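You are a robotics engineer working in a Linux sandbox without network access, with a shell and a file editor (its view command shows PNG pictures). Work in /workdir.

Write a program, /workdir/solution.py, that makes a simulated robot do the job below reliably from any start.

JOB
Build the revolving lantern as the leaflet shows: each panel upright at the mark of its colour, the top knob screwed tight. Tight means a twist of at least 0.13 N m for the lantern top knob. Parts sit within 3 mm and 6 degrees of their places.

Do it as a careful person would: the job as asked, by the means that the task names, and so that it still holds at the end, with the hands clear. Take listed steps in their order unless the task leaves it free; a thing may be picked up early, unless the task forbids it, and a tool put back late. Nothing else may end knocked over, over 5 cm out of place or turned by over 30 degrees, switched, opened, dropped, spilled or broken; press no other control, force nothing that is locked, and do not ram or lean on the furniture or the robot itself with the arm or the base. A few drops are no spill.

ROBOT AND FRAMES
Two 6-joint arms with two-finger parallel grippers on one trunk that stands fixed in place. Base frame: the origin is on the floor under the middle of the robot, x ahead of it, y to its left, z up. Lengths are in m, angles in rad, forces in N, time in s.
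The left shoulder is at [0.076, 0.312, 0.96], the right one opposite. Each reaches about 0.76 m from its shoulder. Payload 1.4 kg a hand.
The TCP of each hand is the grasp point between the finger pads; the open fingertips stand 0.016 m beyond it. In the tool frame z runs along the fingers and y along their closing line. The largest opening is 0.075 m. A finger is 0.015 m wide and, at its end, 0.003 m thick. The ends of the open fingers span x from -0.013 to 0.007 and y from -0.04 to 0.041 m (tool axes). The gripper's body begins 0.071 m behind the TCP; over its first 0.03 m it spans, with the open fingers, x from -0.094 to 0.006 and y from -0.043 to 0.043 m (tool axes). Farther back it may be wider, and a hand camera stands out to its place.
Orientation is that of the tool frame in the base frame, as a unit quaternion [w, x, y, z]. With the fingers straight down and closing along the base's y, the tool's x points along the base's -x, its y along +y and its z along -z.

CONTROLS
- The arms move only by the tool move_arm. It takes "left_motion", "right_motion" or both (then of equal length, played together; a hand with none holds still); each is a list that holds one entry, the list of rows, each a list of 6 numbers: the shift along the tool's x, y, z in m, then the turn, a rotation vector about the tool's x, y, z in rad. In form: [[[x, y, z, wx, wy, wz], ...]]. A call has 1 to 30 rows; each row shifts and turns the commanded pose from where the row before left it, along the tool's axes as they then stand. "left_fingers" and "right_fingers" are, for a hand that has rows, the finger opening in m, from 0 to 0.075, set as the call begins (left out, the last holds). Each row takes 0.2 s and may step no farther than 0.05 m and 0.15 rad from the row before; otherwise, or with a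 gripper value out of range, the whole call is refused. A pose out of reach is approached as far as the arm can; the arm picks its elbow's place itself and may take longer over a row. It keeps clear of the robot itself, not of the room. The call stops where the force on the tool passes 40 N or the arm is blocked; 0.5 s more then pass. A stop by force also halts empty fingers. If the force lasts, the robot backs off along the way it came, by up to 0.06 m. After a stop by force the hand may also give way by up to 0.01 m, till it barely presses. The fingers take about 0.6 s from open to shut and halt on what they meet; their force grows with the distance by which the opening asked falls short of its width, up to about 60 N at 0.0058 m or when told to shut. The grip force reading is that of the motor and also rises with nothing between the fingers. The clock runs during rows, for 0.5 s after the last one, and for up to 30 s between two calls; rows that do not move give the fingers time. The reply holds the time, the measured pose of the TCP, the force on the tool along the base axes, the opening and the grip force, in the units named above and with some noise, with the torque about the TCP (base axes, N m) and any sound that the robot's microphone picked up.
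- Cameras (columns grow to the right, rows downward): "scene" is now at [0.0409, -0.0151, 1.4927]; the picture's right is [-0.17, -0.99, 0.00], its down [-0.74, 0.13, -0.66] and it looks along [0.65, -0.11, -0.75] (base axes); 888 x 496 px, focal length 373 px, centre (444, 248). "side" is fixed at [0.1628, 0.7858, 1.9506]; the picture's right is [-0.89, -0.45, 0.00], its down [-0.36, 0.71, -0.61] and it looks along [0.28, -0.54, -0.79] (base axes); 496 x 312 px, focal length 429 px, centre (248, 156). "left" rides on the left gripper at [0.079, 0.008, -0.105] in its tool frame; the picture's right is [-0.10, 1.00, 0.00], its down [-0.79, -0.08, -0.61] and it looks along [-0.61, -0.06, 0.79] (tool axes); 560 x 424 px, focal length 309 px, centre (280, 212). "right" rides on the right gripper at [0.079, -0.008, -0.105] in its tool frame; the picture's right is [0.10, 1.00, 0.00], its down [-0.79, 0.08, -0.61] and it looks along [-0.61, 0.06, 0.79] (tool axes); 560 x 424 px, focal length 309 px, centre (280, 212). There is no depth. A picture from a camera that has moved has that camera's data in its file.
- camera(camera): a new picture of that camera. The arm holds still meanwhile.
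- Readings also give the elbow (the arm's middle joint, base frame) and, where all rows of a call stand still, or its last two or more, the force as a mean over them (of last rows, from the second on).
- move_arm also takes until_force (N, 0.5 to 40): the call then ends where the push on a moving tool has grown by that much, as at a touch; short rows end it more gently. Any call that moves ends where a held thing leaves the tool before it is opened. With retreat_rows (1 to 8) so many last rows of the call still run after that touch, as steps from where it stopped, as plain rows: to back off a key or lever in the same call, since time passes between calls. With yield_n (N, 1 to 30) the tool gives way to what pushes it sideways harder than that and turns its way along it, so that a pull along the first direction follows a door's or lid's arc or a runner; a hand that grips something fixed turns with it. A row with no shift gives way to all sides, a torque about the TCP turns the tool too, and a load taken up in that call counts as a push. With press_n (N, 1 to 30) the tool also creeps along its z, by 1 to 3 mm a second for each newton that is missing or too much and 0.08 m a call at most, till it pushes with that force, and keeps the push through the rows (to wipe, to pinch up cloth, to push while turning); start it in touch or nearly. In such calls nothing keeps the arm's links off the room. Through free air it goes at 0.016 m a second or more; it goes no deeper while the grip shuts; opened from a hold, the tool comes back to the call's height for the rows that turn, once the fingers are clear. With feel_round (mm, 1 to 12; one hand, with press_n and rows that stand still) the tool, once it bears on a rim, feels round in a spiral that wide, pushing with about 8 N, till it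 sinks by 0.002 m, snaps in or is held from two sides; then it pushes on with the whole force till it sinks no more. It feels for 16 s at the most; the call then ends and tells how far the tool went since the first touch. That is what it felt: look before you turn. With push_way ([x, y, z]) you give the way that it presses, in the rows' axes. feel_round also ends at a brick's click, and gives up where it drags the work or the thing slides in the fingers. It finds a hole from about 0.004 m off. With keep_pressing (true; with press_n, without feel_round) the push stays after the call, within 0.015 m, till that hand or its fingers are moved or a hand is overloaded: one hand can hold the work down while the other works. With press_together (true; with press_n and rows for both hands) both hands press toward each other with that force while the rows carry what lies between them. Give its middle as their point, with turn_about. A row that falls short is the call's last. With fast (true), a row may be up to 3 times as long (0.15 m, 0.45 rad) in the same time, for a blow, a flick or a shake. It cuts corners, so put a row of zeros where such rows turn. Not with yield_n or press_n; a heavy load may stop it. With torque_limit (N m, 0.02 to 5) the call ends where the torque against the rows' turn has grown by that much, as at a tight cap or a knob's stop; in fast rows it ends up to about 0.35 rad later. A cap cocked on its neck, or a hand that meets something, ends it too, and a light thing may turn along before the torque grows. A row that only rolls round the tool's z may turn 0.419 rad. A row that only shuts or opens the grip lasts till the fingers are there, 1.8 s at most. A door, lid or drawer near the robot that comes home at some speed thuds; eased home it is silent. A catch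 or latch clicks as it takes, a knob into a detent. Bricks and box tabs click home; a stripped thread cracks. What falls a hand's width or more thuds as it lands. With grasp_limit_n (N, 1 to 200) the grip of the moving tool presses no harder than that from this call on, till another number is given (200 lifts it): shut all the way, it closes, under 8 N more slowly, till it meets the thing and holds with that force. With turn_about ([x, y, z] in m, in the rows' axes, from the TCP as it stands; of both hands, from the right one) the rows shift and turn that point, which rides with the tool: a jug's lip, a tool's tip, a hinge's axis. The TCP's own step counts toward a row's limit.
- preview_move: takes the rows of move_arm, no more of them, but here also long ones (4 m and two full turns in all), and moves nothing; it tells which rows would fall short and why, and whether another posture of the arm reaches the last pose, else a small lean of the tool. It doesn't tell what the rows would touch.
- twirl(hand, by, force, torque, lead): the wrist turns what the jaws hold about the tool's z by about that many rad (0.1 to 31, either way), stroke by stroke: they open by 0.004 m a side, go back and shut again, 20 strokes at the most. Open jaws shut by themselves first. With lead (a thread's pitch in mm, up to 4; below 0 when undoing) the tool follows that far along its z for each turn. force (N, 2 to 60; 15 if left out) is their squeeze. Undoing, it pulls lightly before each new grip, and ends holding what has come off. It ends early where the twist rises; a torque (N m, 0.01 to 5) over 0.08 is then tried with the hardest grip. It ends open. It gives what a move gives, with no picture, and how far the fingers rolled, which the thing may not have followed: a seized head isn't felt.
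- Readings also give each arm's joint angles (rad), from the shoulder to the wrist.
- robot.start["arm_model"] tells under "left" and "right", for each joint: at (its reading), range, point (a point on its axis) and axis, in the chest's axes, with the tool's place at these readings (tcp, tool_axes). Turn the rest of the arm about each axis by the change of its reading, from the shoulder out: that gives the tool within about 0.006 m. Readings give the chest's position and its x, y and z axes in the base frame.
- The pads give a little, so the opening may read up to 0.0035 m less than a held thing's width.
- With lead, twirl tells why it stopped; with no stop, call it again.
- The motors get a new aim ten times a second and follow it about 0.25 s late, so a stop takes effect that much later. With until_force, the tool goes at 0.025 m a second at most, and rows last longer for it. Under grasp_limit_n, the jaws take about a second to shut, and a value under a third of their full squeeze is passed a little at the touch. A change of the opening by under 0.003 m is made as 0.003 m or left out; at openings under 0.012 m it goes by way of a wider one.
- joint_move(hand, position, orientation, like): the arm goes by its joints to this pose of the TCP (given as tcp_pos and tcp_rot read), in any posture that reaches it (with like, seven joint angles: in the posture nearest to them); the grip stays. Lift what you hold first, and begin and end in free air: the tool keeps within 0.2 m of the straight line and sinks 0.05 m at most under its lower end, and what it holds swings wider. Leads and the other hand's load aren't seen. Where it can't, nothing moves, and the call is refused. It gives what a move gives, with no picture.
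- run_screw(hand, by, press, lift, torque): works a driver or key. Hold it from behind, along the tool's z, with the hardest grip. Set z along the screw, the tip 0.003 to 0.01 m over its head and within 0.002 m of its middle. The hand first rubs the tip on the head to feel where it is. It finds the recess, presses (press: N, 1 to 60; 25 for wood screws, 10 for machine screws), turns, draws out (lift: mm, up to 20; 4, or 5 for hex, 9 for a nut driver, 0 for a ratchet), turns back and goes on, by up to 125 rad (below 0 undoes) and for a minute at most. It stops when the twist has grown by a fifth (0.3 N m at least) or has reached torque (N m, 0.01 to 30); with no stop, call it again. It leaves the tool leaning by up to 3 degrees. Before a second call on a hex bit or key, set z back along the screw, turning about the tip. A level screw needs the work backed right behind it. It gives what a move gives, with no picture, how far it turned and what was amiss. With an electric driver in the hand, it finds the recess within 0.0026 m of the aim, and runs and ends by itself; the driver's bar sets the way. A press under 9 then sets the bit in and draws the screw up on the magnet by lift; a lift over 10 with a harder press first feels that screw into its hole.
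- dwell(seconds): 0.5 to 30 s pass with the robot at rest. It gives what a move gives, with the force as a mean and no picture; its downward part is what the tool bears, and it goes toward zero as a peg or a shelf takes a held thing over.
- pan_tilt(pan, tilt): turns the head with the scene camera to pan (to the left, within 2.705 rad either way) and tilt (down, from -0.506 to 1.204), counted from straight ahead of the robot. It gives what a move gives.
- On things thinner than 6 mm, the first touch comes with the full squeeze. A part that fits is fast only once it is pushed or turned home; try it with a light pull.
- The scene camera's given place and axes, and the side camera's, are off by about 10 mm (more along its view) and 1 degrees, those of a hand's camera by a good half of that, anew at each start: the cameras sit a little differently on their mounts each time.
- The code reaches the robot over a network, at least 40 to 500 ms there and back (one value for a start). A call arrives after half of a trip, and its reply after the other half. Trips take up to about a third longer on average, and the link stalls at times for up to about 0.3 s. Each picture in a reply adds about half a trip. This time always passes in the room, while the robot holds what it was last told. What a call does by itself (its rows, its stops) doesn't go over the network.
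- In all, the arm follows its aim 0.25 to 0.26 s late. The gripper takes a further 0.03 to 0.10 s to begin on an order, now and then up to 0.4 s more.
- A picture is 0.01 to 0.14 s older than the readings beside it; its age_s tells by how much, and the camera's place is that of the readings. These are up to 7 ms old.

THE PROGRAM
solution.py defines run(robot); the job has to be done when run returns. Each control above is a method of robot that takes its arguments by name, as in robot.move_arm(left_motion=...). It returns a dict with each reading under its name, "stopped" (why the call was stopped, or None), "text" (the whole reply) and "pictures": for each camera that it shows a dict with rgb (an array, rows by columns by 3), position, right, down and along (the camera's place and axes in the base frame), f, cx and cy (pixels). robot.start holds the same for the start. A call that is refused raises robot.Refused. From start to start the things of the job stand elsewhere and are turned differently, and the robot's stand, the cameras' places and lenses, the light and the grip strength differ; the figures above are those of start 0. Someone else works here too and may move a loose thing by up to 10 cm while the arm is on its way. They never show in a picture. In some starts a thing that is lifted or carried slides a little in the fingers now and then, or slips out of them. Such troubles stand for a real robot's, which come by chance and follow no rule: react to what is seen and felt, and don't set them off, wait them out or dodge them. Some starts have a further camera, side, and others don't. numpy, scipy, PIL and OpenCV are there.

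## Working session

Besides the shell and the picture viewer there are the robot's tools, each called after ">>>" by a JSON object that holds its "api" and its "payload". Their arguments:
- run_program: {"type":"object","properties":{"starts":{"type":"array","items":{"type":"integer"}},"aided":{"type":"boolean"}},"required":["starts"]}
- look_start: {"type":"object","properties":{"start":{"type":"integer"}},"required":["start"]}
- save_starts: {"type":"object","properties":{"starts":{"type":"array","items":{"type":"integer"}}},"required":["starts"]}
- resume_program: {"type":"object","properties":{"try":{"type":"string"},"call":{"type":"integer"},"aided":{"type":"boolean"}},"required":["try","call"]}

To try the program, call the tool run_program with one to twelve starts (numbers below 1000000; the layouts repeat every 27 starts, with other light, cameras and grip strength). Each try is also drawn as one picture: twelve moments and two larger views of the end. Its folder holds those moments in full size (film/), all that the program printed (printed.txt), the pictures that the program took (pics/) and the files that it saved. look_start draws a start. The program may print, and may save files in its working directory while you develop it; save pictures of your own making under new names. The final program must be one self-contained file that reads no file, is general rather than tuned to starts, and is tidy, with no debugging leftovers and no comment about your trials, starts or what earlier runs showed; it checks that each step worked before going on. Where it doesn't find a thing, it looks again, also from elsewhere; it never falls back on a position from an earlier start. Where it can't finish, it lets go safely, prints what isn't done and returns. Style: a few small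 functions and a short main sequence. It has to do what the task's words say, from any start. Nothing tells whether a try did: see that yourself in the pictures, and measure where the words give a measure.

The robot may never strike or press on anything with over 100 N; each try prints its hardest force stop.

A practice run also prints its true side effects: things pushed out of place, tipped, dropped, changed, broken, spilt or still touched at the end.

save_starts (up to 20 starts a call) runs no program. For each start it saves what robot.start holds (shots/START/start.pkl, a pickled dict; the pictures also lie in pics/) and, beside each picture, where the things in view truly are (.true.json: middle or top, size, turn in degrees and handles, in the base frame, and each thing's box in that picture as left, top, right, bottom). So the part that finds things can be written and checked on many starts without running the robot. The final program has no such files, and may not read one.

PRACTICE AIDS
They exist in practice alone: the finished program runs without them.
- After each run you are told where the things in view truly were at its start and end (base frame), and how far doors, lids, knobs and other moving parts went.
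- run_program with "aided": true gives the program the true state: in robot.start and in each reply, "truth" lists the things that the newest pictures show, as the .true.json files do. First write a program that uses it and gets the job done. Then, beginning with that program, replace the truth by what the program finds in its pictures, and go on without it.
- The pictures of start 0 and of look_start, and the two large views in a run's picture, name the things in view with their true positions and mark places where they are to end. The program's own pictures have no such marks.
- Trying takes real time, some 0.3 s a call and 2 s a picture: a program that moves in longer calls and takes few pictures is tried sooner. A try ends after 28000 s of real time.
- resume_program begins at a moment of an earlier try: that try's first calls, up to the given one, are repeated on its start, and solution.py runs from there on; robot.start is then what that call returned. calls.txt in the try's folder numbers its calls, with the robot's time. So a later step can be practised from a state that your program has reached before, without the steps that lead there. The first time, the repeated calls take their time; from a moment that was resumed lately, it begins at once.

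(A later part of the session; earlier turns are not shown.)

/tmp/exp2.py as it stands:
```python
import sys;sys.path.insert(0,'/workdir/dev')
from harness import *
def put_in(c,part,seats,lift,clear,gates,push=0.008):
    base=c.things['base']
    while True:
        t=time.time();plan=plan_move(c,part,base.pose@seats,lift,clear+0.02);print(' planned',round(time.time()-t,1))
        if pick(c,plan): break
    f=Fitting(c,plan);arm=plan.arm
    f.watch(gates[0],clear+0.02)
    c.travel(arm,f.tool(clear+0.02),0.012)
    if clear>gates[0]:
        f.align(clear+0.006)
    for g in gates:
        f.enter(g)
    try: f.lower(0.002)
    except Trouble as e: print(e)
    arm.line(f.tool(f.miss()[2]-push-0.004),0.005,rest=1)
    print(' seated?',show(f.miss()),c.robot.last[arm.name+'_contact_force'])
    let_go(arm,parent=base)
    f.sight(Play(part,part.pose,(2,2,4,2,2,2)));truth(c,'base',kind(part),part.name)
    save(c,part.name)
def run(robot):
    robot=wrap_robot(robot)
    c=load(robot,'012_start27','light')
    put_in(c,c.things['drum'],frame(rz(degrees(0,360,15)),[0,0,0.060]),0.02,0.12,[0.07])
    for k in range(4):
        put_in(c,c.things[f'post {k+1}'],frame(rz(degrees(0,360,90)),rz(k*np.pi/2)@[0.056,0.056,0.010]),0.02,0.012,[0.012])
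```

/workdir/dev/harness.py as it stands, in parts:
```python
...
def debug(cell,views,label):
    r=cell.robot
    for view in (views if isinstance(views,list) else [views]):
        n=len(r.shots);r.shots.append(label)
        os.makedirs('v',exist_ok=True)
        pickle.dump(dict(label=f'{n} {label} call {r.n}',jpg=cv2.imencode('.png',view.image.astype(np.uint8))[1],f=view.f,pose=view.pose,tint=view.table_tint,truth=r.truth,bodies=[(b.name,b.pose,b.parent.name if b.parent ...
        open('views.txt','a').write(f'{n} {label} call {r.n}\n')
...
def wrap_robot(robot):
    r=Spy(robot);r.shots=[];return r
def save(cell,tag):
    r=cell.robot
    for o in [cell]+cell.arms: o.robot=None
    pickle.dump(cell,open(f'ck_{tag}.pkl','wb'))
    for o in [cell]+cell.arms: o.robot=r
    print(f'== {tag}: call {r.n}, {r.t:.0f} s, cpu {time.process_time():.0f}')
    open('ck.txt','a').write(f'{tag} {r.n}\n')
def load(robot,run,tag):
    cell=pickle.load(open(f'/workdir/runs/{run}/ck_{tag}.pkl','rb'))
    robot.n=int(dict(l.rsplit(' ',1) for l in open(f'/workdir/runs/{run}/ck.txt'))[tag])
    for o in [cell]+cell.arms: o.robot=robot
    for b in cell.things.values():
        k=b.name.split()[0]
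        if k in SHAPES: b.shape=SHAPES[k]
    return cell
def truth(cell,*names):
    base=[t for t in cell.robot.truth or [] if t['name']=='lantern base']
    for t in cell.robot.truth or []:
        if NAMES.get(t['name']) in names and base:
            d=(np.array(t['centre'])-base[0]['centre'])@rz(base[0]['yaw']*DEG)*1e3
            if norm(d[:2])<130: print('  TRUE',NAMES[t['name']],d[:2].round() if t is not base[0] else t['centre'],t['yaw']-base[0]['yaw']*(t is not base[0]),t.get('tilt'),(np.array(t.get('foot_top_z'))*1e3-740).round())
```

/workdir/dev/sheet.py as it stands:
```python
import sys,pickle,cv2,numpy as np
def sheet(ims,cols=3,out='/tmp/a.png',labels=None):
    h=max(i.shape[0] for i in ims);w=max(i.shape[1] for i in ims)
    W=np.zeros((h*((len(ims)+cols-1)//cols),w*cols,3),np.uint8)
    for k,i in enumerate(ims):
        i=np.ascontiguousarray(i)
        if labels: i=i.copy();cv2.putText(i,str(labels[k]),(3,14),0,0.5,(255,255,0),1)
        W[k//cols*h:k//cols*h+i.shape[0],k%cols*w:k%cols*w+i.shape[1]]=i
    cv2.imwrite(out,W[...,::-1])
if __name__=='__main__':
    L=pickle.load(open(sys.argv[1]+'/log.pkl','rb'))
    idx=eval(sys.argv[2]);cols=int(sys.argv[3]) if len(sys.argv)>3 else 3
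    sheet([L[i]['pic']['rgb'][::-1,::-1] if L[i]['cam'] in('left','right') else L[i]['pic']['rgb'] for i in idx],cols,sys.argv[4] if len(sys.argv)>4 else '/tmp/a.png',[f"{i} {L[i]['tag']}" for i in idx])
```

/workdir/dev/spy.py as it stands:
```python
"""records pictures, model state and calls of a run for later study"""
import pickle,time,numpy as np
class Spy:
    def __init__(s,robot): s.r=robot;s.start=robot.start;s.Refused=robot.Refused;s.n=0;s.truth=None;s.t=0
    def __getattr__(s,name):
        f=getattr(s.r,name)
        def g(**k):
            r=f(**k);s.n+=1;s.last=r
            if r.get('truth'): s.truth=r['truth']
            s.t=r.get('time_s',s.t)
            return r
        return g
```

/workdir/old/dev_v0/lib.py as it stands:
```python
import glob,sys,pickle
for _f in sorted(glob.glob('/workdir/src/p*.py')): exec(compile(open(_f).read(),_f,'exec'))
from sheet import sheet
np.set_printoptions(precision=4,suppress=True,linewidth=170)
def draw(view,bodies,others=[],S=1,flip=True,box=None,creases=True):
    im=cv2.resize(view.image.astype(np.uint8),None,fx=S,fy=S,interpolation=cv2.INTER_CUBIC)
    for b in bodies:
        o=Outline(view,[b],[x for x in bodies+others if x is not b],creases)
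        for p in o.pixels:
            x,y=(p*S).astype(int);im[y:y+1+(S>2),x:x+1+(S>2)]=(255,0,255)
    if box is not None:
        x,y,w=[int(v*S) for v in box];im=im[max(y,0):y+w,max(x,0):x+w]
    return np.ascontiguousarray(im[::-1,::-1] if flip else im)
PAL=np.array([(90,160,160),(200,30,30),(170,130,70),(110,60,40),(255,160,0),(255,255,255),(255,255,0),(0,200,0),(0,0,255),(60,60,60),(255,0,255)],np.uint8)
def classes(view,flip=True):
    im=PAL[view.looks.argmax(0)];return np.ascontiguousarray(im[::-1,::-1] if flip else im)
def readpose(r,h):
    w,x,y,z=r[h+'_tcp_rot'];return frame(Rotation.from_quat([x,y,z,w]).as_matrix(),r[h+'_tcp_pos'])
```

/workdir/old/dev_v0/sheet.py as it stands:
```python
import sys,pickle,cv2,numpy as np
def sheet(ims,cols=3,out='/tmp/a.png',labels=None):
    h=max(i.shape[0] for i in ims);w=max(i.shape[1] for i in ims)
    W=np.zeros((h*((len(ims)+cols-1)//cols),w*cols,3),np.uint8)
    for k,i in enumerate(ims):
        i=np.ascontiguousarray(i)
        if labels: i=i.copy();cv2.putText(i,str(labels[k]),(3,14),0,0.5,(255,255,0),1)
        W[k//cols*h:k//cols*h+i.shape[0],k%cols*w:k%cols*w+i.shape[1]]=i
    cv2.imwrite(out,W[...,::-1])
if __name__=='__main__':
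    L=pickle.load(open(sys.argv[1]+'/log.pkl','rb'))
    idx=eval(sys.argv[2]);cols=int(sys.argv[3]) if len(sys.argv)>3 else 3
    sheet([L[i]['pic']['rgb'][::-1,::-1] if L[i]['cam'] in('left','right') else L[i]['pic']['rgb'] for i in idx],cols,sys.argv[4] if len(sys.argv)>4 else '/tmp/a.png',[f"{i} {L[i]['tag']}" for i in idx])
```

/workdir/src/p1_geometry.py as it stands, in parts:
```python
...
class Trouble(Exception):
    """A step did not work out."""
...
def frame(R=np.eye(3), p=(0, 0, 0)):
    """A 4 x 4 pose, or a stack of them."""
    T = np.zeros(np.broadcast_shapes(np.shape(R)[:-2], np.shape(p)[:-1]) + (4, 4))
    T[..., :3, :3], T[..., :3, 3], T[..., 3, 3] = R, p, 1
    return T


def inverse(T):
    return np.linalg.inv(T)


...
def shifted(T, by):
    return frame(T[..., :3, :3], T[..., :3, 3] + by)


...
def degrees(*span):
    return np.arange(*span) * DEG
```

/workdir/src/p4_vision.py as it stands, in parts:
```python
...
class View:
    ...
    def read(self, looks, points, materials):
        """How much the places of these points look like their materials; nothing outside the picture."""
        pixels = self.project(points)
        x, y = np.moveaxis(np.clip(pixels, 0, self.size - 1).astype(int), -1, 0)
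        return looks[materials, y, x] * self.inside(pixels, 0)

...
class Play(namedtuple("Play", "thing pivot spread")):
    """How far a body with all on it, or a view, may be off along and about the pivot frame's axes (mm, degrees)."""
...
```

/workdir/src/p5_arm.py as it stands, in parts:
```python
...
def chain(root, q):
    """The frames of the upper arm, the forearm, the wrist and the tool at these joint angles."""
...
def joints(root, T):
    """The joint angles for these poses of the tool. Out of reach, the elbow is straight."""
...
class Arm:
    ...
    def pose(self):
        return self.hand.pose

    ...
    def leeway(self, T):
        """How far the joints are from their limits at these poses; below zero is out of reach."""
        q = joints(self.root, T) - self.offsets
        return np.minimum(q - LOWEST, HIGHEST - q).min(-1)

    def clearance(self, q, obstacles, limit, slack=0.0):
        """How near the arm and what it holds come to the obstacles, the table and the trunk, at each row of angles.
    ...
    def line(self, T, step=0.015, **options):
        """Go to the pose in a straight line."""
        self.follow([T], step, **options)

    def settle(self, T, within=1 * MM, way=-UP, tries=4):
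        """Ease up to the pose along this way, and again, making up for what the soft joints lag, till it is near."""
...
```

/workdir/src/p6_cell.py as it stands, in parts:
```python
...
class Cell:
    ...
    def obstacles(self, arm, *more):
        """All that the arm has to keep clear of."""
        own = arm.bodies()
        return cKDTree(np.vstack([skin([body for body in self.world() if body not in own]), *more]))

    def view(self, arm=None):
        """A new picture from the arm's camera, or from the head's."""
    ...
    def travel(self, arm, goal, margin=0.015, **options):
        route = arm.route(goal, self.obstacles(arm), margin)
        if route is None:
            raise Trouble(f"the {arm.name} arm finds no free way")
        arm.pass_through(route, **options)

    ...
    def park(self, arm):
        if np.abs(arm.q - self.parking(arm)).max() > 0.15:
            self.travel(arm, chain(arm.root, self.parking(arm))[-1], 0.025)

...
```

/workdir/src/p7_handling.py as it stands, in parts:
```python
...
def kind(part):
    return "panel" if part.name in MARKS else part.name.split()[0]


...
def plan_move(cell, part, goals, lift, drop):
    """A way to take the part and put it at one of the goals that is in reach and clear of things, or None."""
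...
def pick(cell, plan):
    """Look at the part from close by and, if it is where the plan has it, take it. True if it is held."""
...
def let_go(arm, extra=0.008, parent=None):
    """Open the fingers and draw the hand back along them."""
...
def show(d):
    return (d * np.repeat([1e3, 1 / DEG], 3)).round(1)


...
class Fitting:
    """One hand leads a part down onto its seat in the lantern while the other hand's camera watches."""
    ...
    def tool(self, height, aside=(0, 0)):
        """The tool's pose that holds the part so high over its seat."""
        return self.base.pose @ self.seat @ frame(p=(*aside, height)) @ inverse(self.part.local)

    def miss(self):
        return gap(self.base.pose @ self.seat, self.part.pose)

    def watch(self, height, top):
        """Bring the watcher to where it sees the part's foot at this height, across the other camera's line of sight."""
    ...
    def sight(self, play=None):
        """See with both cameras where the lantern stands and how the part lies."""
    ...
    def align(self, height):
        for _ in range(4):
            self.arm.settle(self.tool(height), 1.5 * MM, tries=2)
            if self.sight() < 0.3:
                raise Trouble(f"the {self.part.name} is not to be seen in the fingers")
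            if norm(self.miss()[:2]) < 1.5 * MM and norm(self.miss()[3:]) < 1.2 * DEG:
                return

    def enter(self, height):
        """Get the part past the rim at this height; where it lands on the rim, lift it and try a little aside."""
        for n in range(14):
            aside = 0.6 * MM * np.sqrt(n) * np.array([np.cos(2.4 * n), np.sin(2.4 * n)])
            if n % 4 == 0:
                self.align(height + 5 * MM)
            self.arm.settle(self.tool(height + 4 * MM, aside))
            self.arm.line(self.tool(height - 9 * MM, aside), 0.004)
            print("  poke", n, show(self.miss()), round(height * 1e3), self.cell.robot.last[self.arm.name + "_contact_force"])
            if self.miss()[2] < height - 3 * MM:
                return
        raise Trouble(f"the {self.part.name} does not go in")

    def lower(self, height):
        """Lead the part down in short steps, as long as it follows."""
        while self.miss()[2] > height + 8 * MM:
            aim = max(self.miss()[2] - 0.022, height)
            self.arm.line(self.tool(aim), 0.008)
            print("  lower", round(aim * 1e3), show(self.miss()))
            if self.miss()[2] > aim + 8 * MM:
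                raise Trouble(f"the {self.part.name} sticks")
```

>>> {"api": "resume_program", "payload": {"try": "012_start27", "call": 71, "aided": true}}

```text
start 27: the program crashed; ended at 305 s after 66 calls; force stops 0; side effects: ln drum is still touched; picture: runs/017_start27/film.png
truly, at the start (base frame, m): lantern base middle [0.485, 0.062, 0.83], turned -62.0 degrees; battery tea light middle [0.353, -0.097, 0.755], turned 109.0 degrees; paper fish drum middle [0.589, -0.144, 0.774], turned -162.0 degrees; grooved post middle [0.438, 0.391, 0.824], turned -72.0 degrees; grooved post middle [0.453, 0.345, 0.824], turned -72.0 degrees; grooved post middle [0.468, 0.3, 0.824], turned -72.0 degrees; grooved post middle [0.482, 0.254, 0.824], turned -72.0 degrees; carp panel middle [0.553, -0.344, 0.805], turned -97.0 degrees; moon panel middle [0.404, -0.325, 0.805], turned -97.0 degrees; lotus panel middle [0.5, -0.337, 0.805], turned -97.0 degrees; boat panel middle [0.454, -0.331, 0.805], turned -97.0 degrees; lantern roof middle [0.71, 0.321, 0.752], turned -47.0 degrees; lantern top knob middle [0.448, -0.138, 0.753], turned -6.0 degrees; post block middle [0.46, 0.323, 0.752], turned -72.0 degrees; slotted block middle [0.477, -0.334, 0.753], turned -97.0 degrees
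truly, at the end (base frame, m): lantern base middle [0.372, 0.022, 0.832], turned -61.0 degrees; battery tea light middle [0.347, 0.009, 0.776], turned -36.0 degrees; paper fish drum middle [0.371, 0.021, 0.872], turned -90.0 degrees; grooved post middle [0.438, 0.391, 0.824], turned -72.0 degrees; grooved post middle [0.453, 0.345, 0.824], turned -72.0 degrees; grooved post middle [0.468, 0.3, 0.824], turned -72.0 degrees; grooved post middle [0.482, 0.254, 0.824], turned -72.0 degrees; carp panel middle [0.553, -0.344, 0.805], turned -97.0 degrees; moon panel middle [0.404, -0.325, 0.805], turned -97.0 degrees; lotus panel middle [0.5, -0.337, 0.805], turned -97.0 degrees; boat panel middle [0.454, -0.331, 0.805], turned -97.0 degrees; lantern roof middle [0.71, 0.321, 0.752], turned -47.0 degrees; lantern top knob middle [0.448, -0.138, 0.753], turned -6.0 degrees; post block middle [0.46, 0.323, 0.752], turned -72.0 degrees; slotted block middle [0.477, -0.334, 0.753], turned -97.0 degrees
 pick drum right tilt 35 change [-0.2 -3.4  0.9  0.3  0.8 -0.4] 0.84
  sight 0.93 0.88 slid [ 0.4  0.1 -0.2  0.9  0.1  1.1] base [-4.6  2.8  0.7] miss [ -4.8   0.6 121.2   0.5   0.4   1.2]
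  sight 0.93 0.85 slid [ 0.1 -0.  -0.   0.3 -0.1  0.6] base [ 1.2  0.1 -0.3] miss [  2.1   0.4 127.   -0.3  -0.4   1.1]
  sight 0.94 0.85 slid [-0.   0.  -0.1  0.2 -0.   0.3] base [0.9 0.9 0.2] miss [  0.2   1.4 123.8   0.1  -0.1   0.7]
== drum_hover: call 95, 200 s, cpu 8
w poke [ 5.8 -3.3 65.6 -1.  -0.7 -0.2]
  wiggle 0.003 [ 8.5 -5.5 66.2 -1.6 -1.3 -0.1]
  wiggle 0.005 [ 9.1 -5.9 66.3 -1.5 -1.2 -0.1]
  sight 0.92 0.8 slid [-0.   0.   0.1  0.4 -0.1  0.7] base [-2.8 -1.3 -0.5] miss [ 6.3 -7.3 80.5 -1.  -0.4  0.8]
w poke [ 4.1 -6.6 66.9 -1.1 -1.   0.1]
  wiggle 0.003 [ 5.4 -7.7 66.5 -1.2 -1.7  0.5]
  wiggle 0.005 [ 6.5 -8.9 66.6 -1.5 -1.8  0.4]
  sight 0.93 0.79 slid [ 0.   0.   0.   0.3 -0.2  0.6] base [2.4 0.9 0.3] miss [ 5.2 -6.2 78.5 -1.1 -1.3  1.4]
w poke [ 0.1  1.1 58.6 -0.3 -0.4 -0. ]
  wiggle 0.003 [ 0.1  1.6 53.  -0.2 -0.2  0. ]
  sight 0.93 0.8 slid [ 0.   0.1  0.1  0.  -0.  -0.1] base [-1.3 -0.8  0.6] miss [-1.   0.9 76.   0.3  0.3 -0.1]
f poke [ 6.7 -4.2 65.6 -0.9 -0.8  0.1]
  feel 17.0 [14.2 -9.8 66.9 -7.  -5.9  0.3] None | 8]
  sight 0.93 0.78 slid [ 0.  -0.1  0.  -0.2 -0.1  0.1] base [-1.9 -1.7 -1.3] miss [ 3.2 -1.7 65.2 -4.6 -3.3 -0.4]
f poke [-3.7  2.4 37.2  2.5  1.7 -0.1]
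  feel 21.0 [ 1.4  0.5 -2.3 -1.5 -1.3 -0.9] None | 8]
  sight 0.19 0.8 slid [-0.4  0.   0.1  0.1  2.1  0.3] base [  4.9 -12.    2.6] miss [-15.9  25.6  32.2   5.4   4.7   1.3]
Traceback (most recent call last):
  File "solution.py", line 34, in run
    a.line(shifted(a.pose,(0.085-f.miss()[2])*UP),0.008);f.sight()
                                                         ~~~~~~~^^
  File "/workdir/src/p7_handling.py", line 172, in sight
    raise Trouble("the lantern is not to be seen where it was")
lib.Trouble: the lantern is not to be seen where it was
```

```bash
cd /workdir; cat > /tmp/t3.py <<'E'
import sys;sys.path.insert(0,'/workdir/dev')
from lib import *
out=pickle.load(open('/workdir/runs/013_start27/play.pkl','rb'))
for k,log in enumerate(out):
    root=np.array([0.06,-0.3 if k==0 else 0.3,0.96])
    C=np.array([l[0] for l in log]);Q=np.array([l[1] for l in log]);F=np.array([l[2] for l in log])
    q=Q.mean(0);T=chain(root,q)[-1];R=np.kron(np.eye(2),T[:3,:3])
    J=R@(gap(T,chain(root,q+1e-5*np.eye(6))[-1])/1e-5).T
    G=np.linalg.inv(J).T[:3]
    E=C-Q;A=(G[None]*(E-E.mean(0))[:,None,:]).reshape(-1,6);y=(F-F.mean(0)).ravel()
    x=np.linalg.lstsq(A,y,rcond=None)[0];print(x.round(0),y.std(),(y-A@x).std(),F.mean(0),F.std(0))
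    B=np.linalg.lstsq(np.c_[E,np.ones(len(E))],F,rcond=None)[0];print((F-np.c_[E,np.ones(len(E))]@B).std(0))
    print(np.corrcoef(E.T).round(2))
E
python3 /tmp/t3.py
```

```text
[ -6. -27. -25.  11.  51.   2.] 1.9594682952270495 1.827175236186072 [-0.196 -0.22  -0.394] [2.5066 2.0465 1.0234]
[2.3    1.9191 0.7735]
[[ 1.   -0.16 -0.01 -0.01  0.07  0.15]
 [-0.16  1.   -0.3   0.28  0.23  0.22]
 [-0.01 -0.3   1.   -0.66  0.12 -0.2 ]
 [-0.01  0.28 -0.66  1.   -0.12 -0.12]
 [ 0.07  0.23  0.12 -0.12  1.   -0.23]
 [ 0.15  0.22 -0.2  -0.12 -0.23  1.  ]]
[ -2. -12. -39.  31.  34.  -6.] 1.876672942559074 1.7747880170019938 [-0.242  0.214 -0.444] [2.1711 1.6505 1.7686]
[2.0211 1.4615 1.38  ]
[[ 1.    0.03  0.    0.18 -0.57  0.47]
 [ 0.03  1.   -0.3   0.41  0.06 -0.09]
 [ 0.   -0.3   1.   -0.52 -0.01  0.05]
 [ 0.18  0.41 -0.52  1.   -0.05 -0.22]
 [-0.57  0.06 -0.01 -0.05  1.   -0.36]
 [ 0.47 -0.09  0.05 -0.22 -0.36  1.  ]]
```

```bash
cd /workdir; python3 - <<'E'
p='src/p7_handling.py';s=open(p).read()
a=s.index('    def enter(')
s=s[:a]+'''    def enter(self, height):
        """Get the part past the rim at this height; where it lands on the rim, lift it and try a little aside."""
        for n in range(18):
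            aside = 0.4 * MM * np.sqrt(n) * np.array([np.cos(2.4 * n), np.sin(2.4 * n)])
            if n % 3 == 0:
                self.align(height + 7 * MM)
            self.arm.settle(self.tool(height + 4 * MM, aside), 0.9 * MM)
            before = self.miss()
            self.arm.line(self.tool(height - 8 * MM, aside), 0.003)
            print("  poke", n, round(height * 1e3), show(before)[:3], show(self.miss()))
            if self.miss()[2] < height - 3.5 * MM:
                return
        raise Trouble(f"the {self.part.name} does not go in")

    def lower(self, height):
        """Lead the part down in short steps, as long as it follows."""
        step = 0.008
        while self.miss()[2] > height + 4 * MM:
            aim = max(self.miss()[2] - step, height - 2 * MM)
            self.arm.line(self.tool(aim), 0.005)
            print("  lower", round(aim * 1e3), show(self.miss()))
            if self.miss()[2] > aim + max(step / 2, 6 * MM):
                raise Trouble(f"the {self.part.name} sticks")
            step = min(1.5 * step, 0.025)
'''
open(p,'w').write(s)
E
cat > solution.py <<'E'
import sys;sys.path.insert(0,'/workdir/dev')
from harness import *
def hover(c,part,seats,lift,clear,gate):
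    base=c.things['base']
    while True:
        plan=plan_move(c,part,base.pose@seats,lift,clear+0.02)
        if pick(c,plan): break
    f=c.f=Fitting(c,plan);arm=plan.arm
    f.watch(gate,clear+0.02)
    c.travel(arm,f.tool(clear+0.02),0.012)
    if clear>gate: f.align(clear+0.006)
    else: f.sight()
    save(c,part.name+'_hover');return f
def finish(f,gates):
    c,arm,part=f.cell,f.arm,f.part
    for g in gates: f.enter(g)
    try: f.lower(0)
    except Trouble as e: print(e)
    arm.line(f.tool(f.miss()[2]-0.006),0.005)
    print(' seated?',show(f.miss()))
    let_go(arm,parent=f.base)
    f.sight(Play(part,part.pose,(2,2,4,2,2,2)));truth(c,'base',kind(part),part.name)
    save(c,part.name)
def run(robot):
    robot=wrap_robot(robot)
    c=load(robot,'017_start27','drum_hover')
    finish(c.f,[0.064])
    for k in range(4):
        finish(hover(c,c.things[f'post {k+1}'],frame(rz(degrees(0,360,90)),rz(k*np.pi/2)@[0.056,0.056,0.010]),0.02,0.012,0.012),[0.011])
E
```

```text
(no output)
```

>>> {"api": "resume_program", "payload": {"try": "017_start27", "call": 95, "aided": true}}

```text
start 27: the program ran to its end; ended at 440 s after 151 calls; force stops 0; side effects: none; picture: runs/018_start27/film.png
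truly, at the start (base frame, m): lantern base middle [0.485, 0.062, 0.83], turned -62.0 degrees; battery tea light middle [0.353, -0.097, 0.755], turned 109.0 degrees; paper fish drum middle [0.589, -0.144, 0.774], turned -162.0 degrees; grooved post middle [0.438, 0.391, 0.824], turned -72.0 degrees; grooved post middle [0.453, 0.345, 0.824], turned -72.0 degrees; grooved post middle [0.468, 0.3, 0.824], turned -72.0 degrees; grooved post middle [0.482, 0.254, 0.824], turned -72.0 degrees; carp panel middle [0.553, -0.344, 0.805], turned -97.0 degrees; moon panel middle [0.404, -0.325, 0.805], turned -97.0 degrees; lotus panel middle [0.5, -0.337, 0.805], turned -97.0 degrees; boat panel middle [0.454, -0.331, 0.805], turned -97.0 degrees; lantern roof middle [0.71, 0.321, 0.752], turned -47.0 degrees; lantern top knob middle [0.448, -0.138, 0.753], turned -6.0 degrees; post block middle [0.46, 0.323, 0.752], turned -72.0 degrees; slotted block middle [0.477, -0.334, 0.753], turned -97.0 degrees
truly, at the end (base frame, m): lantern base middle [0.401, 0.044, 0.83], turned -60.0 degrees; battery tea light middle [0.378, 0.03, 0.773], turned -35.0 degrees; paper fish drum middle [0.4, 0.043, 0.836], turned -86.0 degrees; grooved post middle [0.38, -0.033, 0.824], turned -150.0 degrees; grooved post middle [0.324, 0.064, 0.824], turned -148.0 degrees; grooved post middle [0.421, 0.12, 0.824], turned -150.0 degrees; grooved post middle [0.477, 0.023, 0.824], turned -150.0 degrees; carp panel middle [0.553, -0.344, 0.805], turned -97.0 degrees; moon panel middle [0.404, -0.325, 0.805], turned -97.0 degrees; lotus panel middle [0.5, -0.337, 0.805], turned -97.0 degrees; boat panel middle [0.454, -0.331, 0.805], turned -97.0 degrees; lantern roof middle [0.71, 0.321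, 0.752], turned -47.0 degrees; lantern top knob middle [0.448, -0.138, 0.753], turned -6.0 degrees; slotted block middle [0.477, -0.334, 0.753], turned -97.0 degrees; post block middle [0.46, 0.323, 0.752], turned -72.0 degrees
60.0 0 [  0. 180.]
  TRUE post [-56.  55.] -90.0 0 [ 10. 158.]
  TRUE post [56. 55.] -90.0 0 [ 10. 158.]
== post 2: call 165, 310 s, cpu 12
 pick post 3 left tilt 15 change [-0.2 -1.   0.1  0.1 -0.4  0.8] 0.93
  sight 0.81 0.94 slid [-1.4  0.   0.6  0.5 -0.1 -0.3] base [ 8.5 -0.9  0.3] miss [ 3.8 13.1 31.5  0.8 -0.6  0.5]
== post 3_hover: call 177, 336 s, cpu 15
  sight 0.79 0.89 slid [-1.   0.1 -3.2 -0.4  0.7 -0.8] base [ 0.1 -0.4 -0.3] miss [ 0.3 -2.1 16.4 -0.9 -0.  -0.9]
  sight 0.79 0.89 slid [ 0.1  0.1 -0.2 -0.1 -0.1 -0.3] base [-1.   1.  -0.2] miss [-1.6 -0.2 17.6  0.1 -0.1 -0.3]
  sight 0.8 0.9 slid [ 0.2  0.1 -0.2 -0.2 -0.1 -0.6] base [-0.   0.6 -0.1] miss [ 0.  -1.9 20.2  0.  -0.1 -0.7]
  sight 0.8 0.88 slid [ 0.2  0.  -0.2 -0.  -0.   0. ] base [-0.4  0.7 -0.1] miss [-0.7  0.7 17.1  0.2  0.  -0.4]
  poke 0 11 [ 0.7 -1.  16.4] [ 1.4 -0.9  8.4 -0.4 -0.2  0.3]
  poke 1 11 [-1.2  2.2 12.7] [-1.5 -2.   5.4 -0.6  0.2 -0.1]
  lower -2 [-1.6 -1.7 -1.3 -0.5  0.3 -0. ]
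 seated? [-2.1 -1.8 -5.3 -0.4  0.3 -0.1]
  sight 0.8 0.94 slid [ 2.  -2.6 -3.8  0.  -0.2 -1.2] base [ 0.6 -0.1  0.3] miss [-0.2 -0.7 -2.  -0.3  0.1  1. ]
  TRUE base [0.401, 0.044, 0.83] -60.0 0 [  0. 180.]
  TRUE post [-56. -57.] -88.0 0 [ 10. 158.]
  TRUE post [-56.  55.] -90.0 0 [ 10. 158.]
  TRUE post [56. 55.] -90.0 0 [ 10. 158.]
== post 3: call 208, 376 s, cpu 19
 pick post 4 left tilt 15 change [ 0.4  1.2  1.3 -0.1  0.1  0.4] 0.9
  sight 0.63 0.91 slid [-1.  -0.   1.9 -0.  -0.   0.2] base [ 8.4  1.3 -2.4] miss [-2.   6.4 40.2 -0.1 -0.3  1.2]
== post 4_hover: call 220, 406 s, cpu 23
  sight 0.69 0.93 slid [ 0.5 -0.  -0.1  0.  -0.2  0.3] base [-0.   0.8  3.1] miss [-2.   0.5 17.5 -0.4 -0.  -0.7]
  sight 0.68 0.92 slid [-0.2  0.1 -0.4 -0.   0.2 -0.3] base [0.2 0.5 0.8] miss [-0.1  2.4 13.1  0.5  0.3 -0.1]
  sight 0.68 0.91 slid [-0.3 -0.1  0.3  0.   0.1  0.2] base [-0.6  0.3  1.9] miss [ 0.5  0.4 15.4 -0.1  0.4  0.3]
  poke 0 11 [ 0.1  0.1 15.7] [ 0.9 -0.9 10.5 -0.4 -0.1  0. ]
  poke 1 11 [-0.5 -0.3 14.7] [-1.  -0.2  7.2 -0.1  0.1 -0.1]
  lower -1 [-1.  -0.3  1.9 -0.2  0.1 -0.1]
 seated? [-0.7 -0.2 -2.3 -0.2  0.1 -0.1]
  sight 0.68 0.87 slid [-0.1 -0.9 -1.  -0.1  0.6 -0.6] base [-0.9  1.   0.3] miss [ 0.2 -0.1 -2.7 -0.4  0.1  0.4]
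  TRUE base [0.401, 0.044, 0.83] -60.0 0 [  0. 180.]
  TRUE post [ 56. -57.] -90.0 0 [ 10. 158.]
  TRUE post [-56. -57.] -88.0 0 [ 10. 158.]
  TRUE post [-56.  55.] -90.0 0 [ 10. 158.]
  TRUE post [56. 55.] -90.0 0 [ 10. 158.]
== post 4: call 246, 440 s, cpu 27
```

```bash
cd /workdir; head -42 runs/018_start27/printed.txt | cut -c1-150; tail -22 runs/018_start27/views.txt | tr '\n' ';'; python3 dev/tile.py 18 - $(awk '/sight post 4/{a[n++]=$1} END{print a[0]","a[1]","a[n-4]","a[n-3]}' runs/018_start27/views.txt)
```

```text
  sight 0.93 0.79 slid [-0.   0.   0.2  0.1  0.   0.3] base [-1.6 -0.9 -0.3] miss [ 0.3 -1.1 70.5 -0.3 -0.   0.5]
  poke 0 64 [-0.   0.1 67.4] [ 0.  -0.2 57.2 -0.1  0.   0. ]
  lower 49 [ 0.2 -0.6 51.  -0.1  0.  -0.1]
  lower 39 [ 0.6 -0.5 50.6 -0.3 -0.2 -0.1]
the drum sticks
 seated? [ 1.1  0.2 51.1 -0.4 -0.3  0.1]
  sight 0.6 0.19 slid [-7.  -8.1 -1.8 -4.5  3.3  0.5] base [ 0.   1.  -0.6] miss [-0.5  0.  48.2 -5.4  0.5 -0.8]
  TRUE base [0.401, 0.044, 0.83] -60.0 0 [  0. 180.]
  TRUE drum [ 0. -1.] -26.0 0 [ 62. 130.]
== drum: call 111, 220 s, cpu 5
 pick post 1 left tilt 25 change [-0.1  2.5  1.5 -0.3 -0.2 -0.5] 0.93
  sight 0.91 0.94 slid [-1.  -0.1 -1.1 -0.1  1.   0.1] base [ 7.5  0.4 -0.8] miss [ 0.9  7.1 32.7 -0.7  0.3  0.4]
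== post 1_hover: call 124, 249 s, cpu 7
  sight 0.91 0.95 slid [-0.2 -0.   0.1  0.   0.1  0.1] base [-0.2 -0.1  0.4] miss [-0.8 -0.1 17.4 -0.   0.1 -0.3]
  poke 0 11 [-0.3  0.1 15.3] [-0.1 -0.2  4.7  0.2 -0.2 -0. ]
  lower -2 [-0.1 -0.1 -1.4  0.4  0.   0.2]
 seated? [ 0.6  0.1 -2.4  0.3 -0.1  0.1]
  sight 0.91 0.92 slid [-1.6  0.4 -2.9  0.3  0.4 -0.3] base [-0.7  1.8  0.1] miss [ 0.1 -0.3 -3.9 -0.2  0.2  0.4]
  TRUE base [0.401, 0.044, 0.83] -60.0 0 [  0. 180.]
  TRUE post [56. 55.] -90.0 0 [ 10. 158.]
== post 1: call 136, 261 s, cpu 8
 pick post 2 left tilt 15 change [ 0.6  0.1  0.7  0.  -0.1 -0. ] 0.91
  sight 0.78 0.78 slid [-2.3 -0.1 -0.8 -0.5  0.8 -0.2] base [ 4.4 -2.3 -0.8] miss [ 2.9  4.5 33.5 -0.5  0.3 -0. ]
== post 2_hover: call 149, 290 s, cpu 11
  sight 0.78 0.68 slid [-0.   0.  -0.4 -0.   0.2 -0.1] base [-0.2  0.2  0.3] miss [ 0.  -0.9 17.2 -0.1  0.1 -0.2]
  poke 0 11 [-0.3  0.4 14. ] [-1.   2.8  9.   0.4  0.2  0.3]
  poke 1 11 [-0.5  0.  14. ] [ 0.7 -1.2  5.4 -0.5 -0.3  0.3]
  lower -2 [ 1.3 -0.2 -0.2 -0.4 -0.3  0.3]
 seated? [ 1.1 -0.2 -4.6 -0.4 -0.3  0.3]
  sight 0.81 0.65 slid [ 0.3  1.2 -2.7  0.4 -0.2 -0.2] base [-0.2  1.4  0.1] miss [ 0.2 -0.5 -2.2 -0.2  0.1  0.5]
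  TRUE base [0.401, 0.044, 0.83] -60.0 0 [  0. 180.]
  TRUE post [-56.  55.] -90.0 0 [ 10. 158.]
  TRUE post [56. 55.] -90.0 0 [ 10. 158.]
== post 2: call 165, 310 s, cpu 12
 pick post 3 left tilt 15 change [-0.2 -1.   0.1  0.1 -0.4  0.8] 0.93
  sight 0.81 0.94 slid [-1.4  0.   0.6  0.5 -0.1 -0.3] base [ 8.5 -0.9  0.3] miss [ 3.8 13.1 31.5  0.8 -0.6  0.5]
== post 3_hover: call 177, 336 s, cpu 15
  sight 0.79 0.89 slid [-1.   0.1 -3.2 -0.4  0.7 -0.8] base [ 0.1 -0.4 -0.3] miss [ 0.3 -2.1 16.4 -0.9 -0.  -0.9]
  sight 0.79 0.89 slid [ 0.1  0.1 -0.2 -0.1 -0.1 -0.3] base [-1.   1.  -0.2] miss [-1.6 -0.2 17.6  0.1 -0.1 -0.3]
  sight 0.8 0.9 slid [ 0.2  0.1 -0.2 -0.2 -0.1 -0.6] base [-0.   0.6 -0.1] miss [ 0.  -1.9 20.2  0.  -0.1 -0.7]
  sight 0.8 0.88 slid [ 0.2  0.  -0.2 -0.  -0.   0. ] base [-0.4  0.7 -0.1] miss [-0.7  0.7 17.1  0.2  0.  -0.4]
  poke 0 11 [ 0.7 -1.  16.4] [ 1.4 -0.9  8.4 -0.4 -0.2  0.3]
20 sight post 3 call 177;21 sight post 3 call 181;22 sight post 3 call 181;23 sight post 3 call 185;24 sight post 3 call 185;25 sight post 3 call 189;26 sight post 3 call 189;27 sight post 3 call 192;28 sight post 3 call 192;29 sight post 3 call 208;30 sight post 3 call 208;31 pick post 4 call 211;32 sight post 4 call 220;33 sight post 4 call 220;34 sight post 4 call 224;35 sight post 4 call 224;36 sight post 4 call 228;37 sight post 4 call 228;38 sight post 4 call 231;39 sight post 4 call 231;40 sight post 4 call 246;41 sight post 4 call 246;
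```

View /tmp/a.jpg

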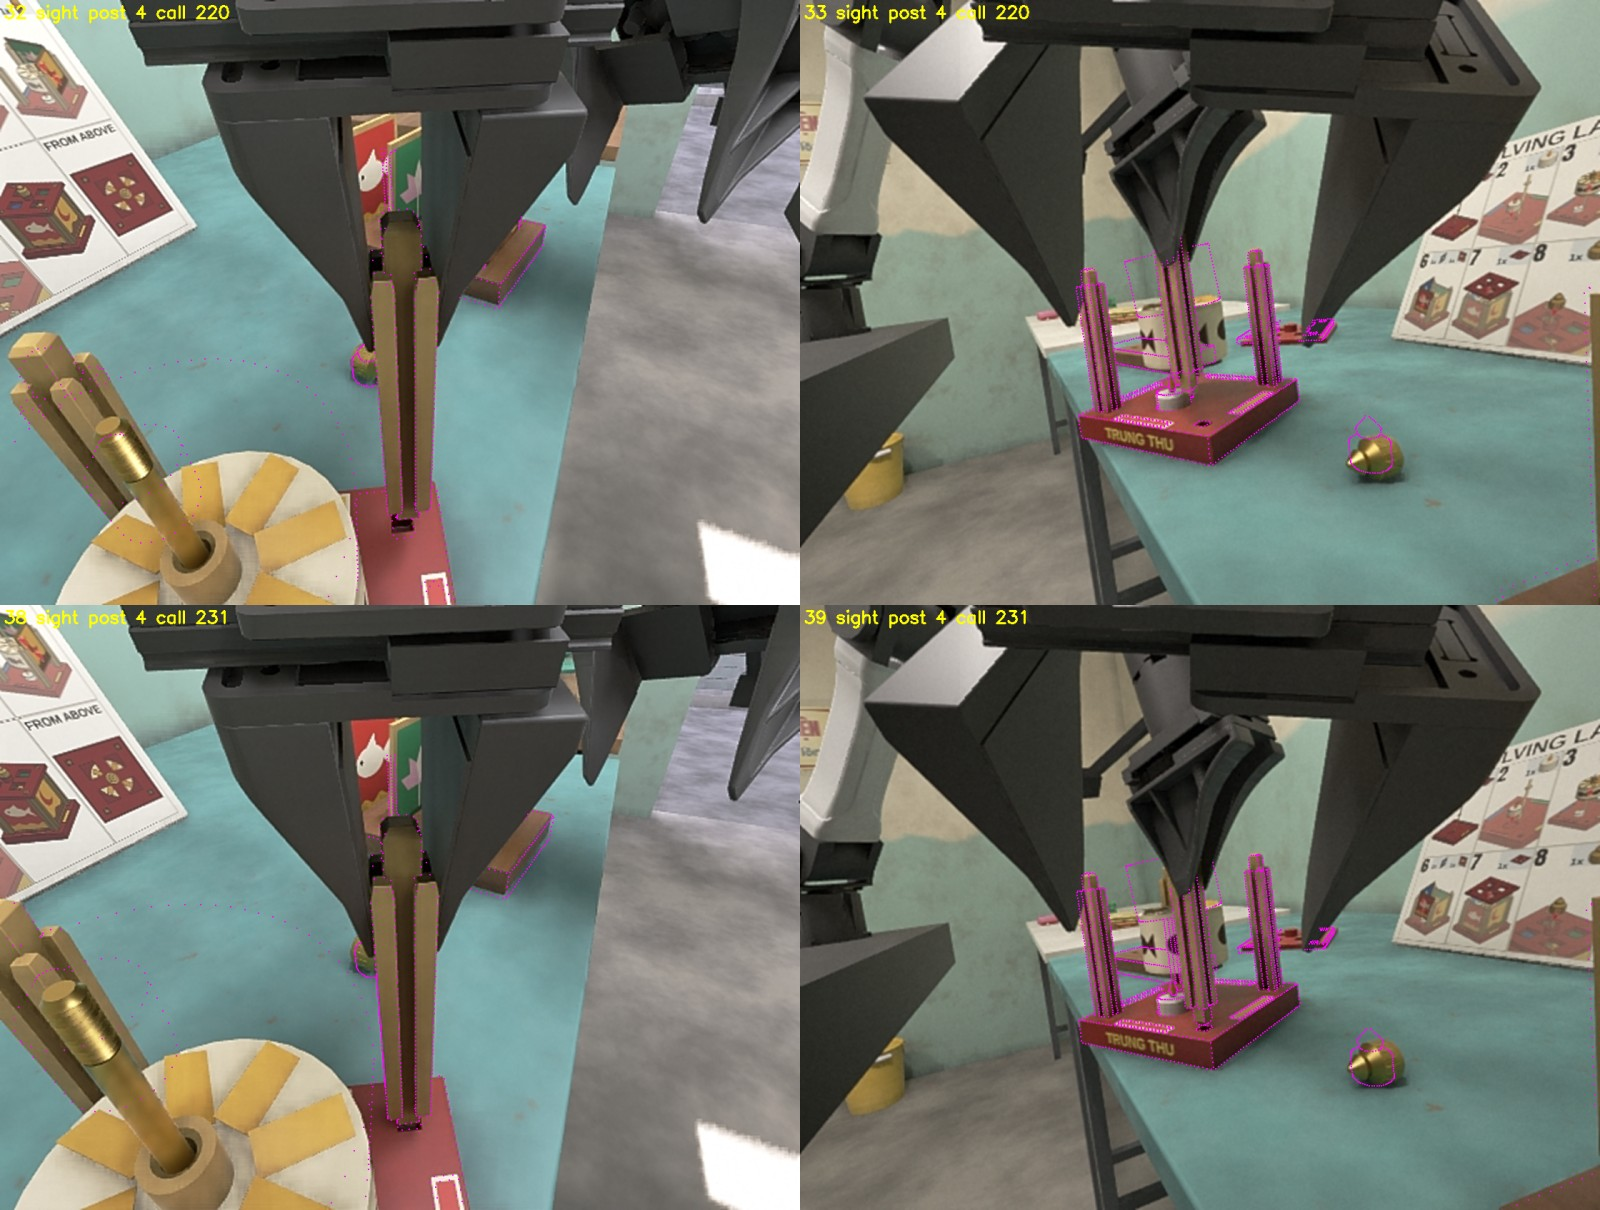

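```bash
cd /workdir; cp solution.py /tmp/exp2.py; cat > solution.py <<'E'
import sys;sys.path.insert(0,'/workdir/dev')
from harness import *
def run(robot):
    robot=wrap_robot(robot)
    c=load(robot,'017_start27','drum_hover');f=c.f;a,w=f.arm,f.watcher
    a.line(shifted(a.pose,0.04*UP))
    rng=np.random.default_rng(0)
    c.park(w)
    for want in (0.97,0.8):
        D=frame(Rotation.random(40000,rng).as_matrix(),np.array([0.36,0.0,1.08])+rng.uniform(-.06,.06,(40000,3)))
        T=D@inverse(f.part.local);ok=(a.leeway(T)>0.08)&(D[:,1,2]<-0.6)
        D,T=D[ok],T[ok];o=np.argsort(D[:,1,2]-D[:,2,2]*.3)
        c.travel(a,T[o[0]]);d=f.part.pose
        P=frame(Rotation.random(400000,rng).as_matrix());C=P@w.mount
        way=C[:,:3,:3]@np.array([0,-0.25,0.97]);ok=np.abs(way@d[:3,2]-want)<0.03
        P=P[ok];P[:,:3,3]=d[:3,3]-way[ok]*0.21-C[ok,:3,3];P=P[w.leeway(P)>0.08][:200]
        P=P[w.clearance(joints(w.root,P),c.obstacles(w),0.03)>=0.03];print(len(P))
        c.travel(w,P[0],0.02);c.debug(c.view(w),'inside')
E
```

```text
(no output)
```

>>> {"api": "resume_program", "payload": {"try": "017_start27", "call": 95}}

```text
start 27: the program ran to its end; ended at 224 s after 8 calls; force stops 0; side effects: ln drum is still touched; picture: runs/019_start27/film.png
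truly, at the start (base frame, m): lantern base middle [0.485, 0.062, 0.83], turned -62.0 degrees; battery tea light middle [0.353, -0.097, 0.755], turned 109.0 degrees; paper fish drum middle [0.589, -0.144, 0.774], turned -162.0 degrees; grooved post middle [0.438, 0.391, 0.824], turned -72.0 degrees; grooved post middle [0.453, 0.345, 0.824], turned -72.0 degrees; grooved post middle [0.468, 0.3, 0.824], turned -72.0 degrees; grooved post middle [0.482, 0.254, 0.824], turned -72.0 degrees; carp panel middle [0.553, -0.344, 0.805], turned -97.0 degrees; moon panel middle [0.404, -0.325, 0.805], turned -97.0 degrees; lotus panel middle [0.5, -0.337, 0.805], turned -97.0 degrees; boat panel middle [0.454, -0.331, 0.805], turned -97.0 degrees; lantern roof middle [0.71, 0.321, 0.752], turned -47.0 degrees; lantern top knob middle [0.448, -0.138, 0.753], turned -6.0 degrees; post block middle [0.46, 0.323, 0.752], turned -72.0 degrees; slotted block middle [0.477, -0.334, 0.753], turned -97.0 degrees
truly, at the end (base frame, m): lantern base middle [0.401, 0.043, 0.83], turned -60.0 degrees; battery tea light middle [0.378, 0.03, 0.773], turned -35.0 degrees; paper fish drum middle [0.363, -0.049, 1.066], turned 174.0 degrees; grooved post middle [0.438, 0.391, 0.824], turned -72.0 degrees; grooved post middle [0.453, 0.345, 0.824], turned -72.0 degrees; grooved post middle [0.468, 0.3, 0.824], turned -72.0 degrees; grooved post middle [0.482, 0.254, 0.824], turned -72.0 degrees; carp panel middle [0.553, -0.344, 0.805], turned -97.0 degrees; moon panel middle [0.404, -0.325, 0.805], turned -97.0 degrees; lotus panel middle [0.5, -0.337, 0.805], turned -97.0 degrees; boat panel middle [0.454, -0.331, 0.805], turned -97.0 degrees; lantern roof middle [0.71, 0.321, 0.752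], turned -47.0 degrees; lantern top knob middle [0.448, -0.138, 0.753], turned -6.0 degrees; slotted block middle [0.477, -0.334, 0.753], turned -97.0 degrees; post block middle [0.46, 0.323, 0.752], turned -72.0 degrees
200
200
```

```bash
cd /workdir; python3 dev/tile.py 19 - 0,1 drum,200,25
```

```text
(no output)
```

View /tmp/a.jpg

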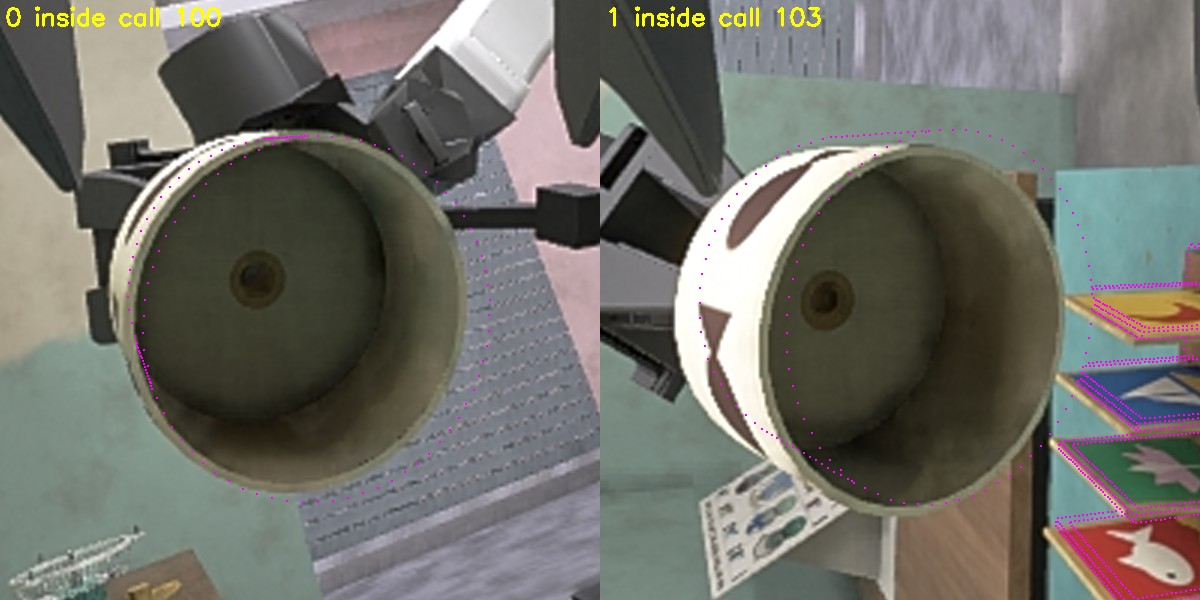

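```bash
cd /workdir; cat > solution.py <<'E'
import sys;sys.path.insert(0,'/workdir/dev')
from harness import *
def run(robot):
    robot=wrap_robot(robot)
    c=load(robot,'017_start27','drum_hover');f=c.f;a,w=f.arm,f.watcher
    f.enter(0.064)
    try: f.lower(0)
    except Trouble as e: print(e)
    print(robot.last['text'][-420:])
    f.sight();truth(c,'base','drum')
    h=f.miss()[2]
    for aside in [(2,0),(0,2),(-2,0),(0,-2),(0,0)]:
        a.line(f.tool(h-0.01,np.array(aside)*MM),0.003);print(aside,show(f.miss()),robot.last[a.name+'_contact_force'],robot.last[a.name+'_ft_torque'])
    f.sight();truth(c,'base','drum')
E
```

```text
(no output)
```

>>> {"api": "resume_program", "payload": {"try": "017_start27", "call": 95, "aided": true}}

```text
start 27: the program ran to its end; ended at 226 s after 24 calls; force stops 0; side effects: ln drum is still touched; picture: runs/020_start27/film.png
truly, at the start (base frame, m): lantern base middle [0.485, 0.062, 0.83], turned -62.0 degrees; battery tea light middle [0.353, -0.097, 0.755], turned 109.0 degrees; paper fish drum middle [0.589, -0.144, 0.774], turned -162.0 degrees; grooved post middle [0.438, 0.391, 0.824], turned -72.0 degrees; grooved post middle [0.453, 0.345, 0.824], turned -72.0 degrees; grooved post middle [0.468, 0.3, 0.824], turned -72.0 degrees; grooved post middle [0.482, 0.254, 0.824], turned -72.0 degrees; carp panel middle [0.553, -0.344, 0.805], turned -97.0 degrees; moon panel middle [0.404, -0.325, 0.805], turned -97.0 degrees; lotus panel middle [0.5, -0.337, 0.805], turned -97.0 degrees; boat panel middle [0.454, -0.331, 0.805], turned -97.0 degrees; lantern roof middle [0.71, 0.321, 0.752], turned -47.0 degrees; lantern top knob middle [0.448, -0.138, 0.753], turned -6.0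 degrees; post block middle [0.46, 0.323, 0.752], turned -72.0 degrees; slotted block middle [0.477, -0.334, 0.753], turned -97.0 degrees
truly, at the end (base frame, m): lantern base middle [0.401, 0.044, 0.83], turned -60.0 degrees; battery tea light middle [0.378, 0.03, 0.773], turned -35.0 degrees; paper fish drum middle [0.401, 0.044, 0.879], turned -87.0 degrees; grooved post middle [0.438, 0.391, 0.824], turned -72.0 degrees; grooved post middle [0.453, 0.345, 0.824], turned -72.0 degrees; grooved post middle [0.468, 0.3, 0.824], turned -72.0 degrees; grooved post middle [0.482, 0.254, 0.824], turned -72.0 degrees; carp panel middle [0.553, -0.344, 0.805], turned -97.0 degrees; moon panel middle [0.404, -0.325, 0.805], turned -97.0 degrees; lotus panel middle [0.5, -0.337, 0.805], turned -97.0 degrees; boat panel middle [0.454, -0.331, 0.805], turned -97.0 degrees; lantern roof middle [0.71, 0.321, 0.752], turned -47.0 degrees; lantern top knob middle [0.448, -0.138, 0.753], turned -6.0 degrees; post block middle [0.46, 0.323, 0.752], turned -72.0 degrees; slotted block middle [0.477, -0.334, 0.753], turned -97.0 degrees
  sight 0.92 0.77 slid [-0.   0.   0.2  0.2  0.   0.3] base [-1.6 -1.3 -0.2] miss [ 0.1 -1.8 72.2 -0.3  0.1  0.5]
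  sight 0.92 0.78 slid [ 0.   0.1 -0.   0.5 -0.   0.7] base [-0.   0.1 -0.1] miss [ 0.6 -0.6 70.7 -0.1  0.1  0.7]
  poke 0 64 [-0.2 -0.1 68.2] [ 0.3 -1.7 64.  -0.2 -0.3 -0.3]
  poke 1 64 [-0.6  0.6 67.9] [ 1.3  0.1 58.8 -0.2 -0.2 -0. ]
  lower 51 [ 0.9 -0.6 54.8 -0.2 -0.2 -0.2]
  lower 43 [ 0.1 -1.3 50.5 -0.2 -0.3 -0.2]
the drum sticks
, 5.1]
right_ft_torque: [-0.06, 0.02, -0.04]
right_gripper_width: 0.0149
right_finger_force: 26.8
right_joint angles: [0.754, 0.471, 0.0, 1.525, 0.555, 1.435, -0.304]
right_elbow: [0.1621, -0.2041, 1.1949]
right joints allow a turn about the tool's z of: [2.443, -1.745]
chest position: [-0.0002, -0.0001, 0.96]
chest axes: [[1.0, 0.0, 0.0001], [0.0, 1.0, 0.0001], [-0.0001, -0.0001, 1.0]]
head pan, tilt: [0.002, 0.998]
  sight 0.93 0.82 slid [-0.   0.   0.   0.3 -0.   0.5] base [ 0.7  0.5 -0.8] miss [ 0.8 -0.5 51.3 -0.1 -0.1  0.5]
  TRUE base [0.401, 0.043, 0.83] -60.0 0 [  0. 180.]
  TRUE drum [-1.  1.] -27.0 0 [115. 183.]
(2, 0) [ 0.6  1.4 49.3  0.2 -0.1  0.1] [1.2, 2.3, 1.5] [-0.09, 0.0, 0.05]
(0, 2) [ 0.7  1.5 45.6 -0.  -0.2  0.3] [-0.4, -0.4, 1.3] [-0.04, 0.11, 0.02]
(-2, 0) [ 0.3  0.6 45.1 -0.1 -0.3  0.1] [-1.9, 0.2, 0.7] [-0.03, 0.0, -0.02]
(0, -2) [ 0.7 -0.2 43.5 -0.  -0.2  0.1] [-2.3, -1.3, 0.1] [0.02, 0.03, 0.04]
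(0, 0) [ 0.8  0.2 42.5 -0.1 -0.3  0.1] [0.9, 1.9, 0.0] [-0.02, 0.04, 0.05]
  sight 0.91 0.82 slid [-0.   0.   0.   0.  -0.   0.1] base [-0.2 -0.2  0.6] miss [ 0.7 -0.4 42.   0.1 -0.3  0.3]
  TRUE base [0.401, 0.044, 0.83] -60.0 0 [  0. 180.]
  TRUE drum [0. 0.] -27.0 1 [105. 174.]
```

```bash
cd /workdir; python3 dev/tile.py 20 - $(awk '{a[n++]=$1} END{print a[n-4]","a[n-3]}' runs/020_start27/views.txt)
```

```text
(no output)
```

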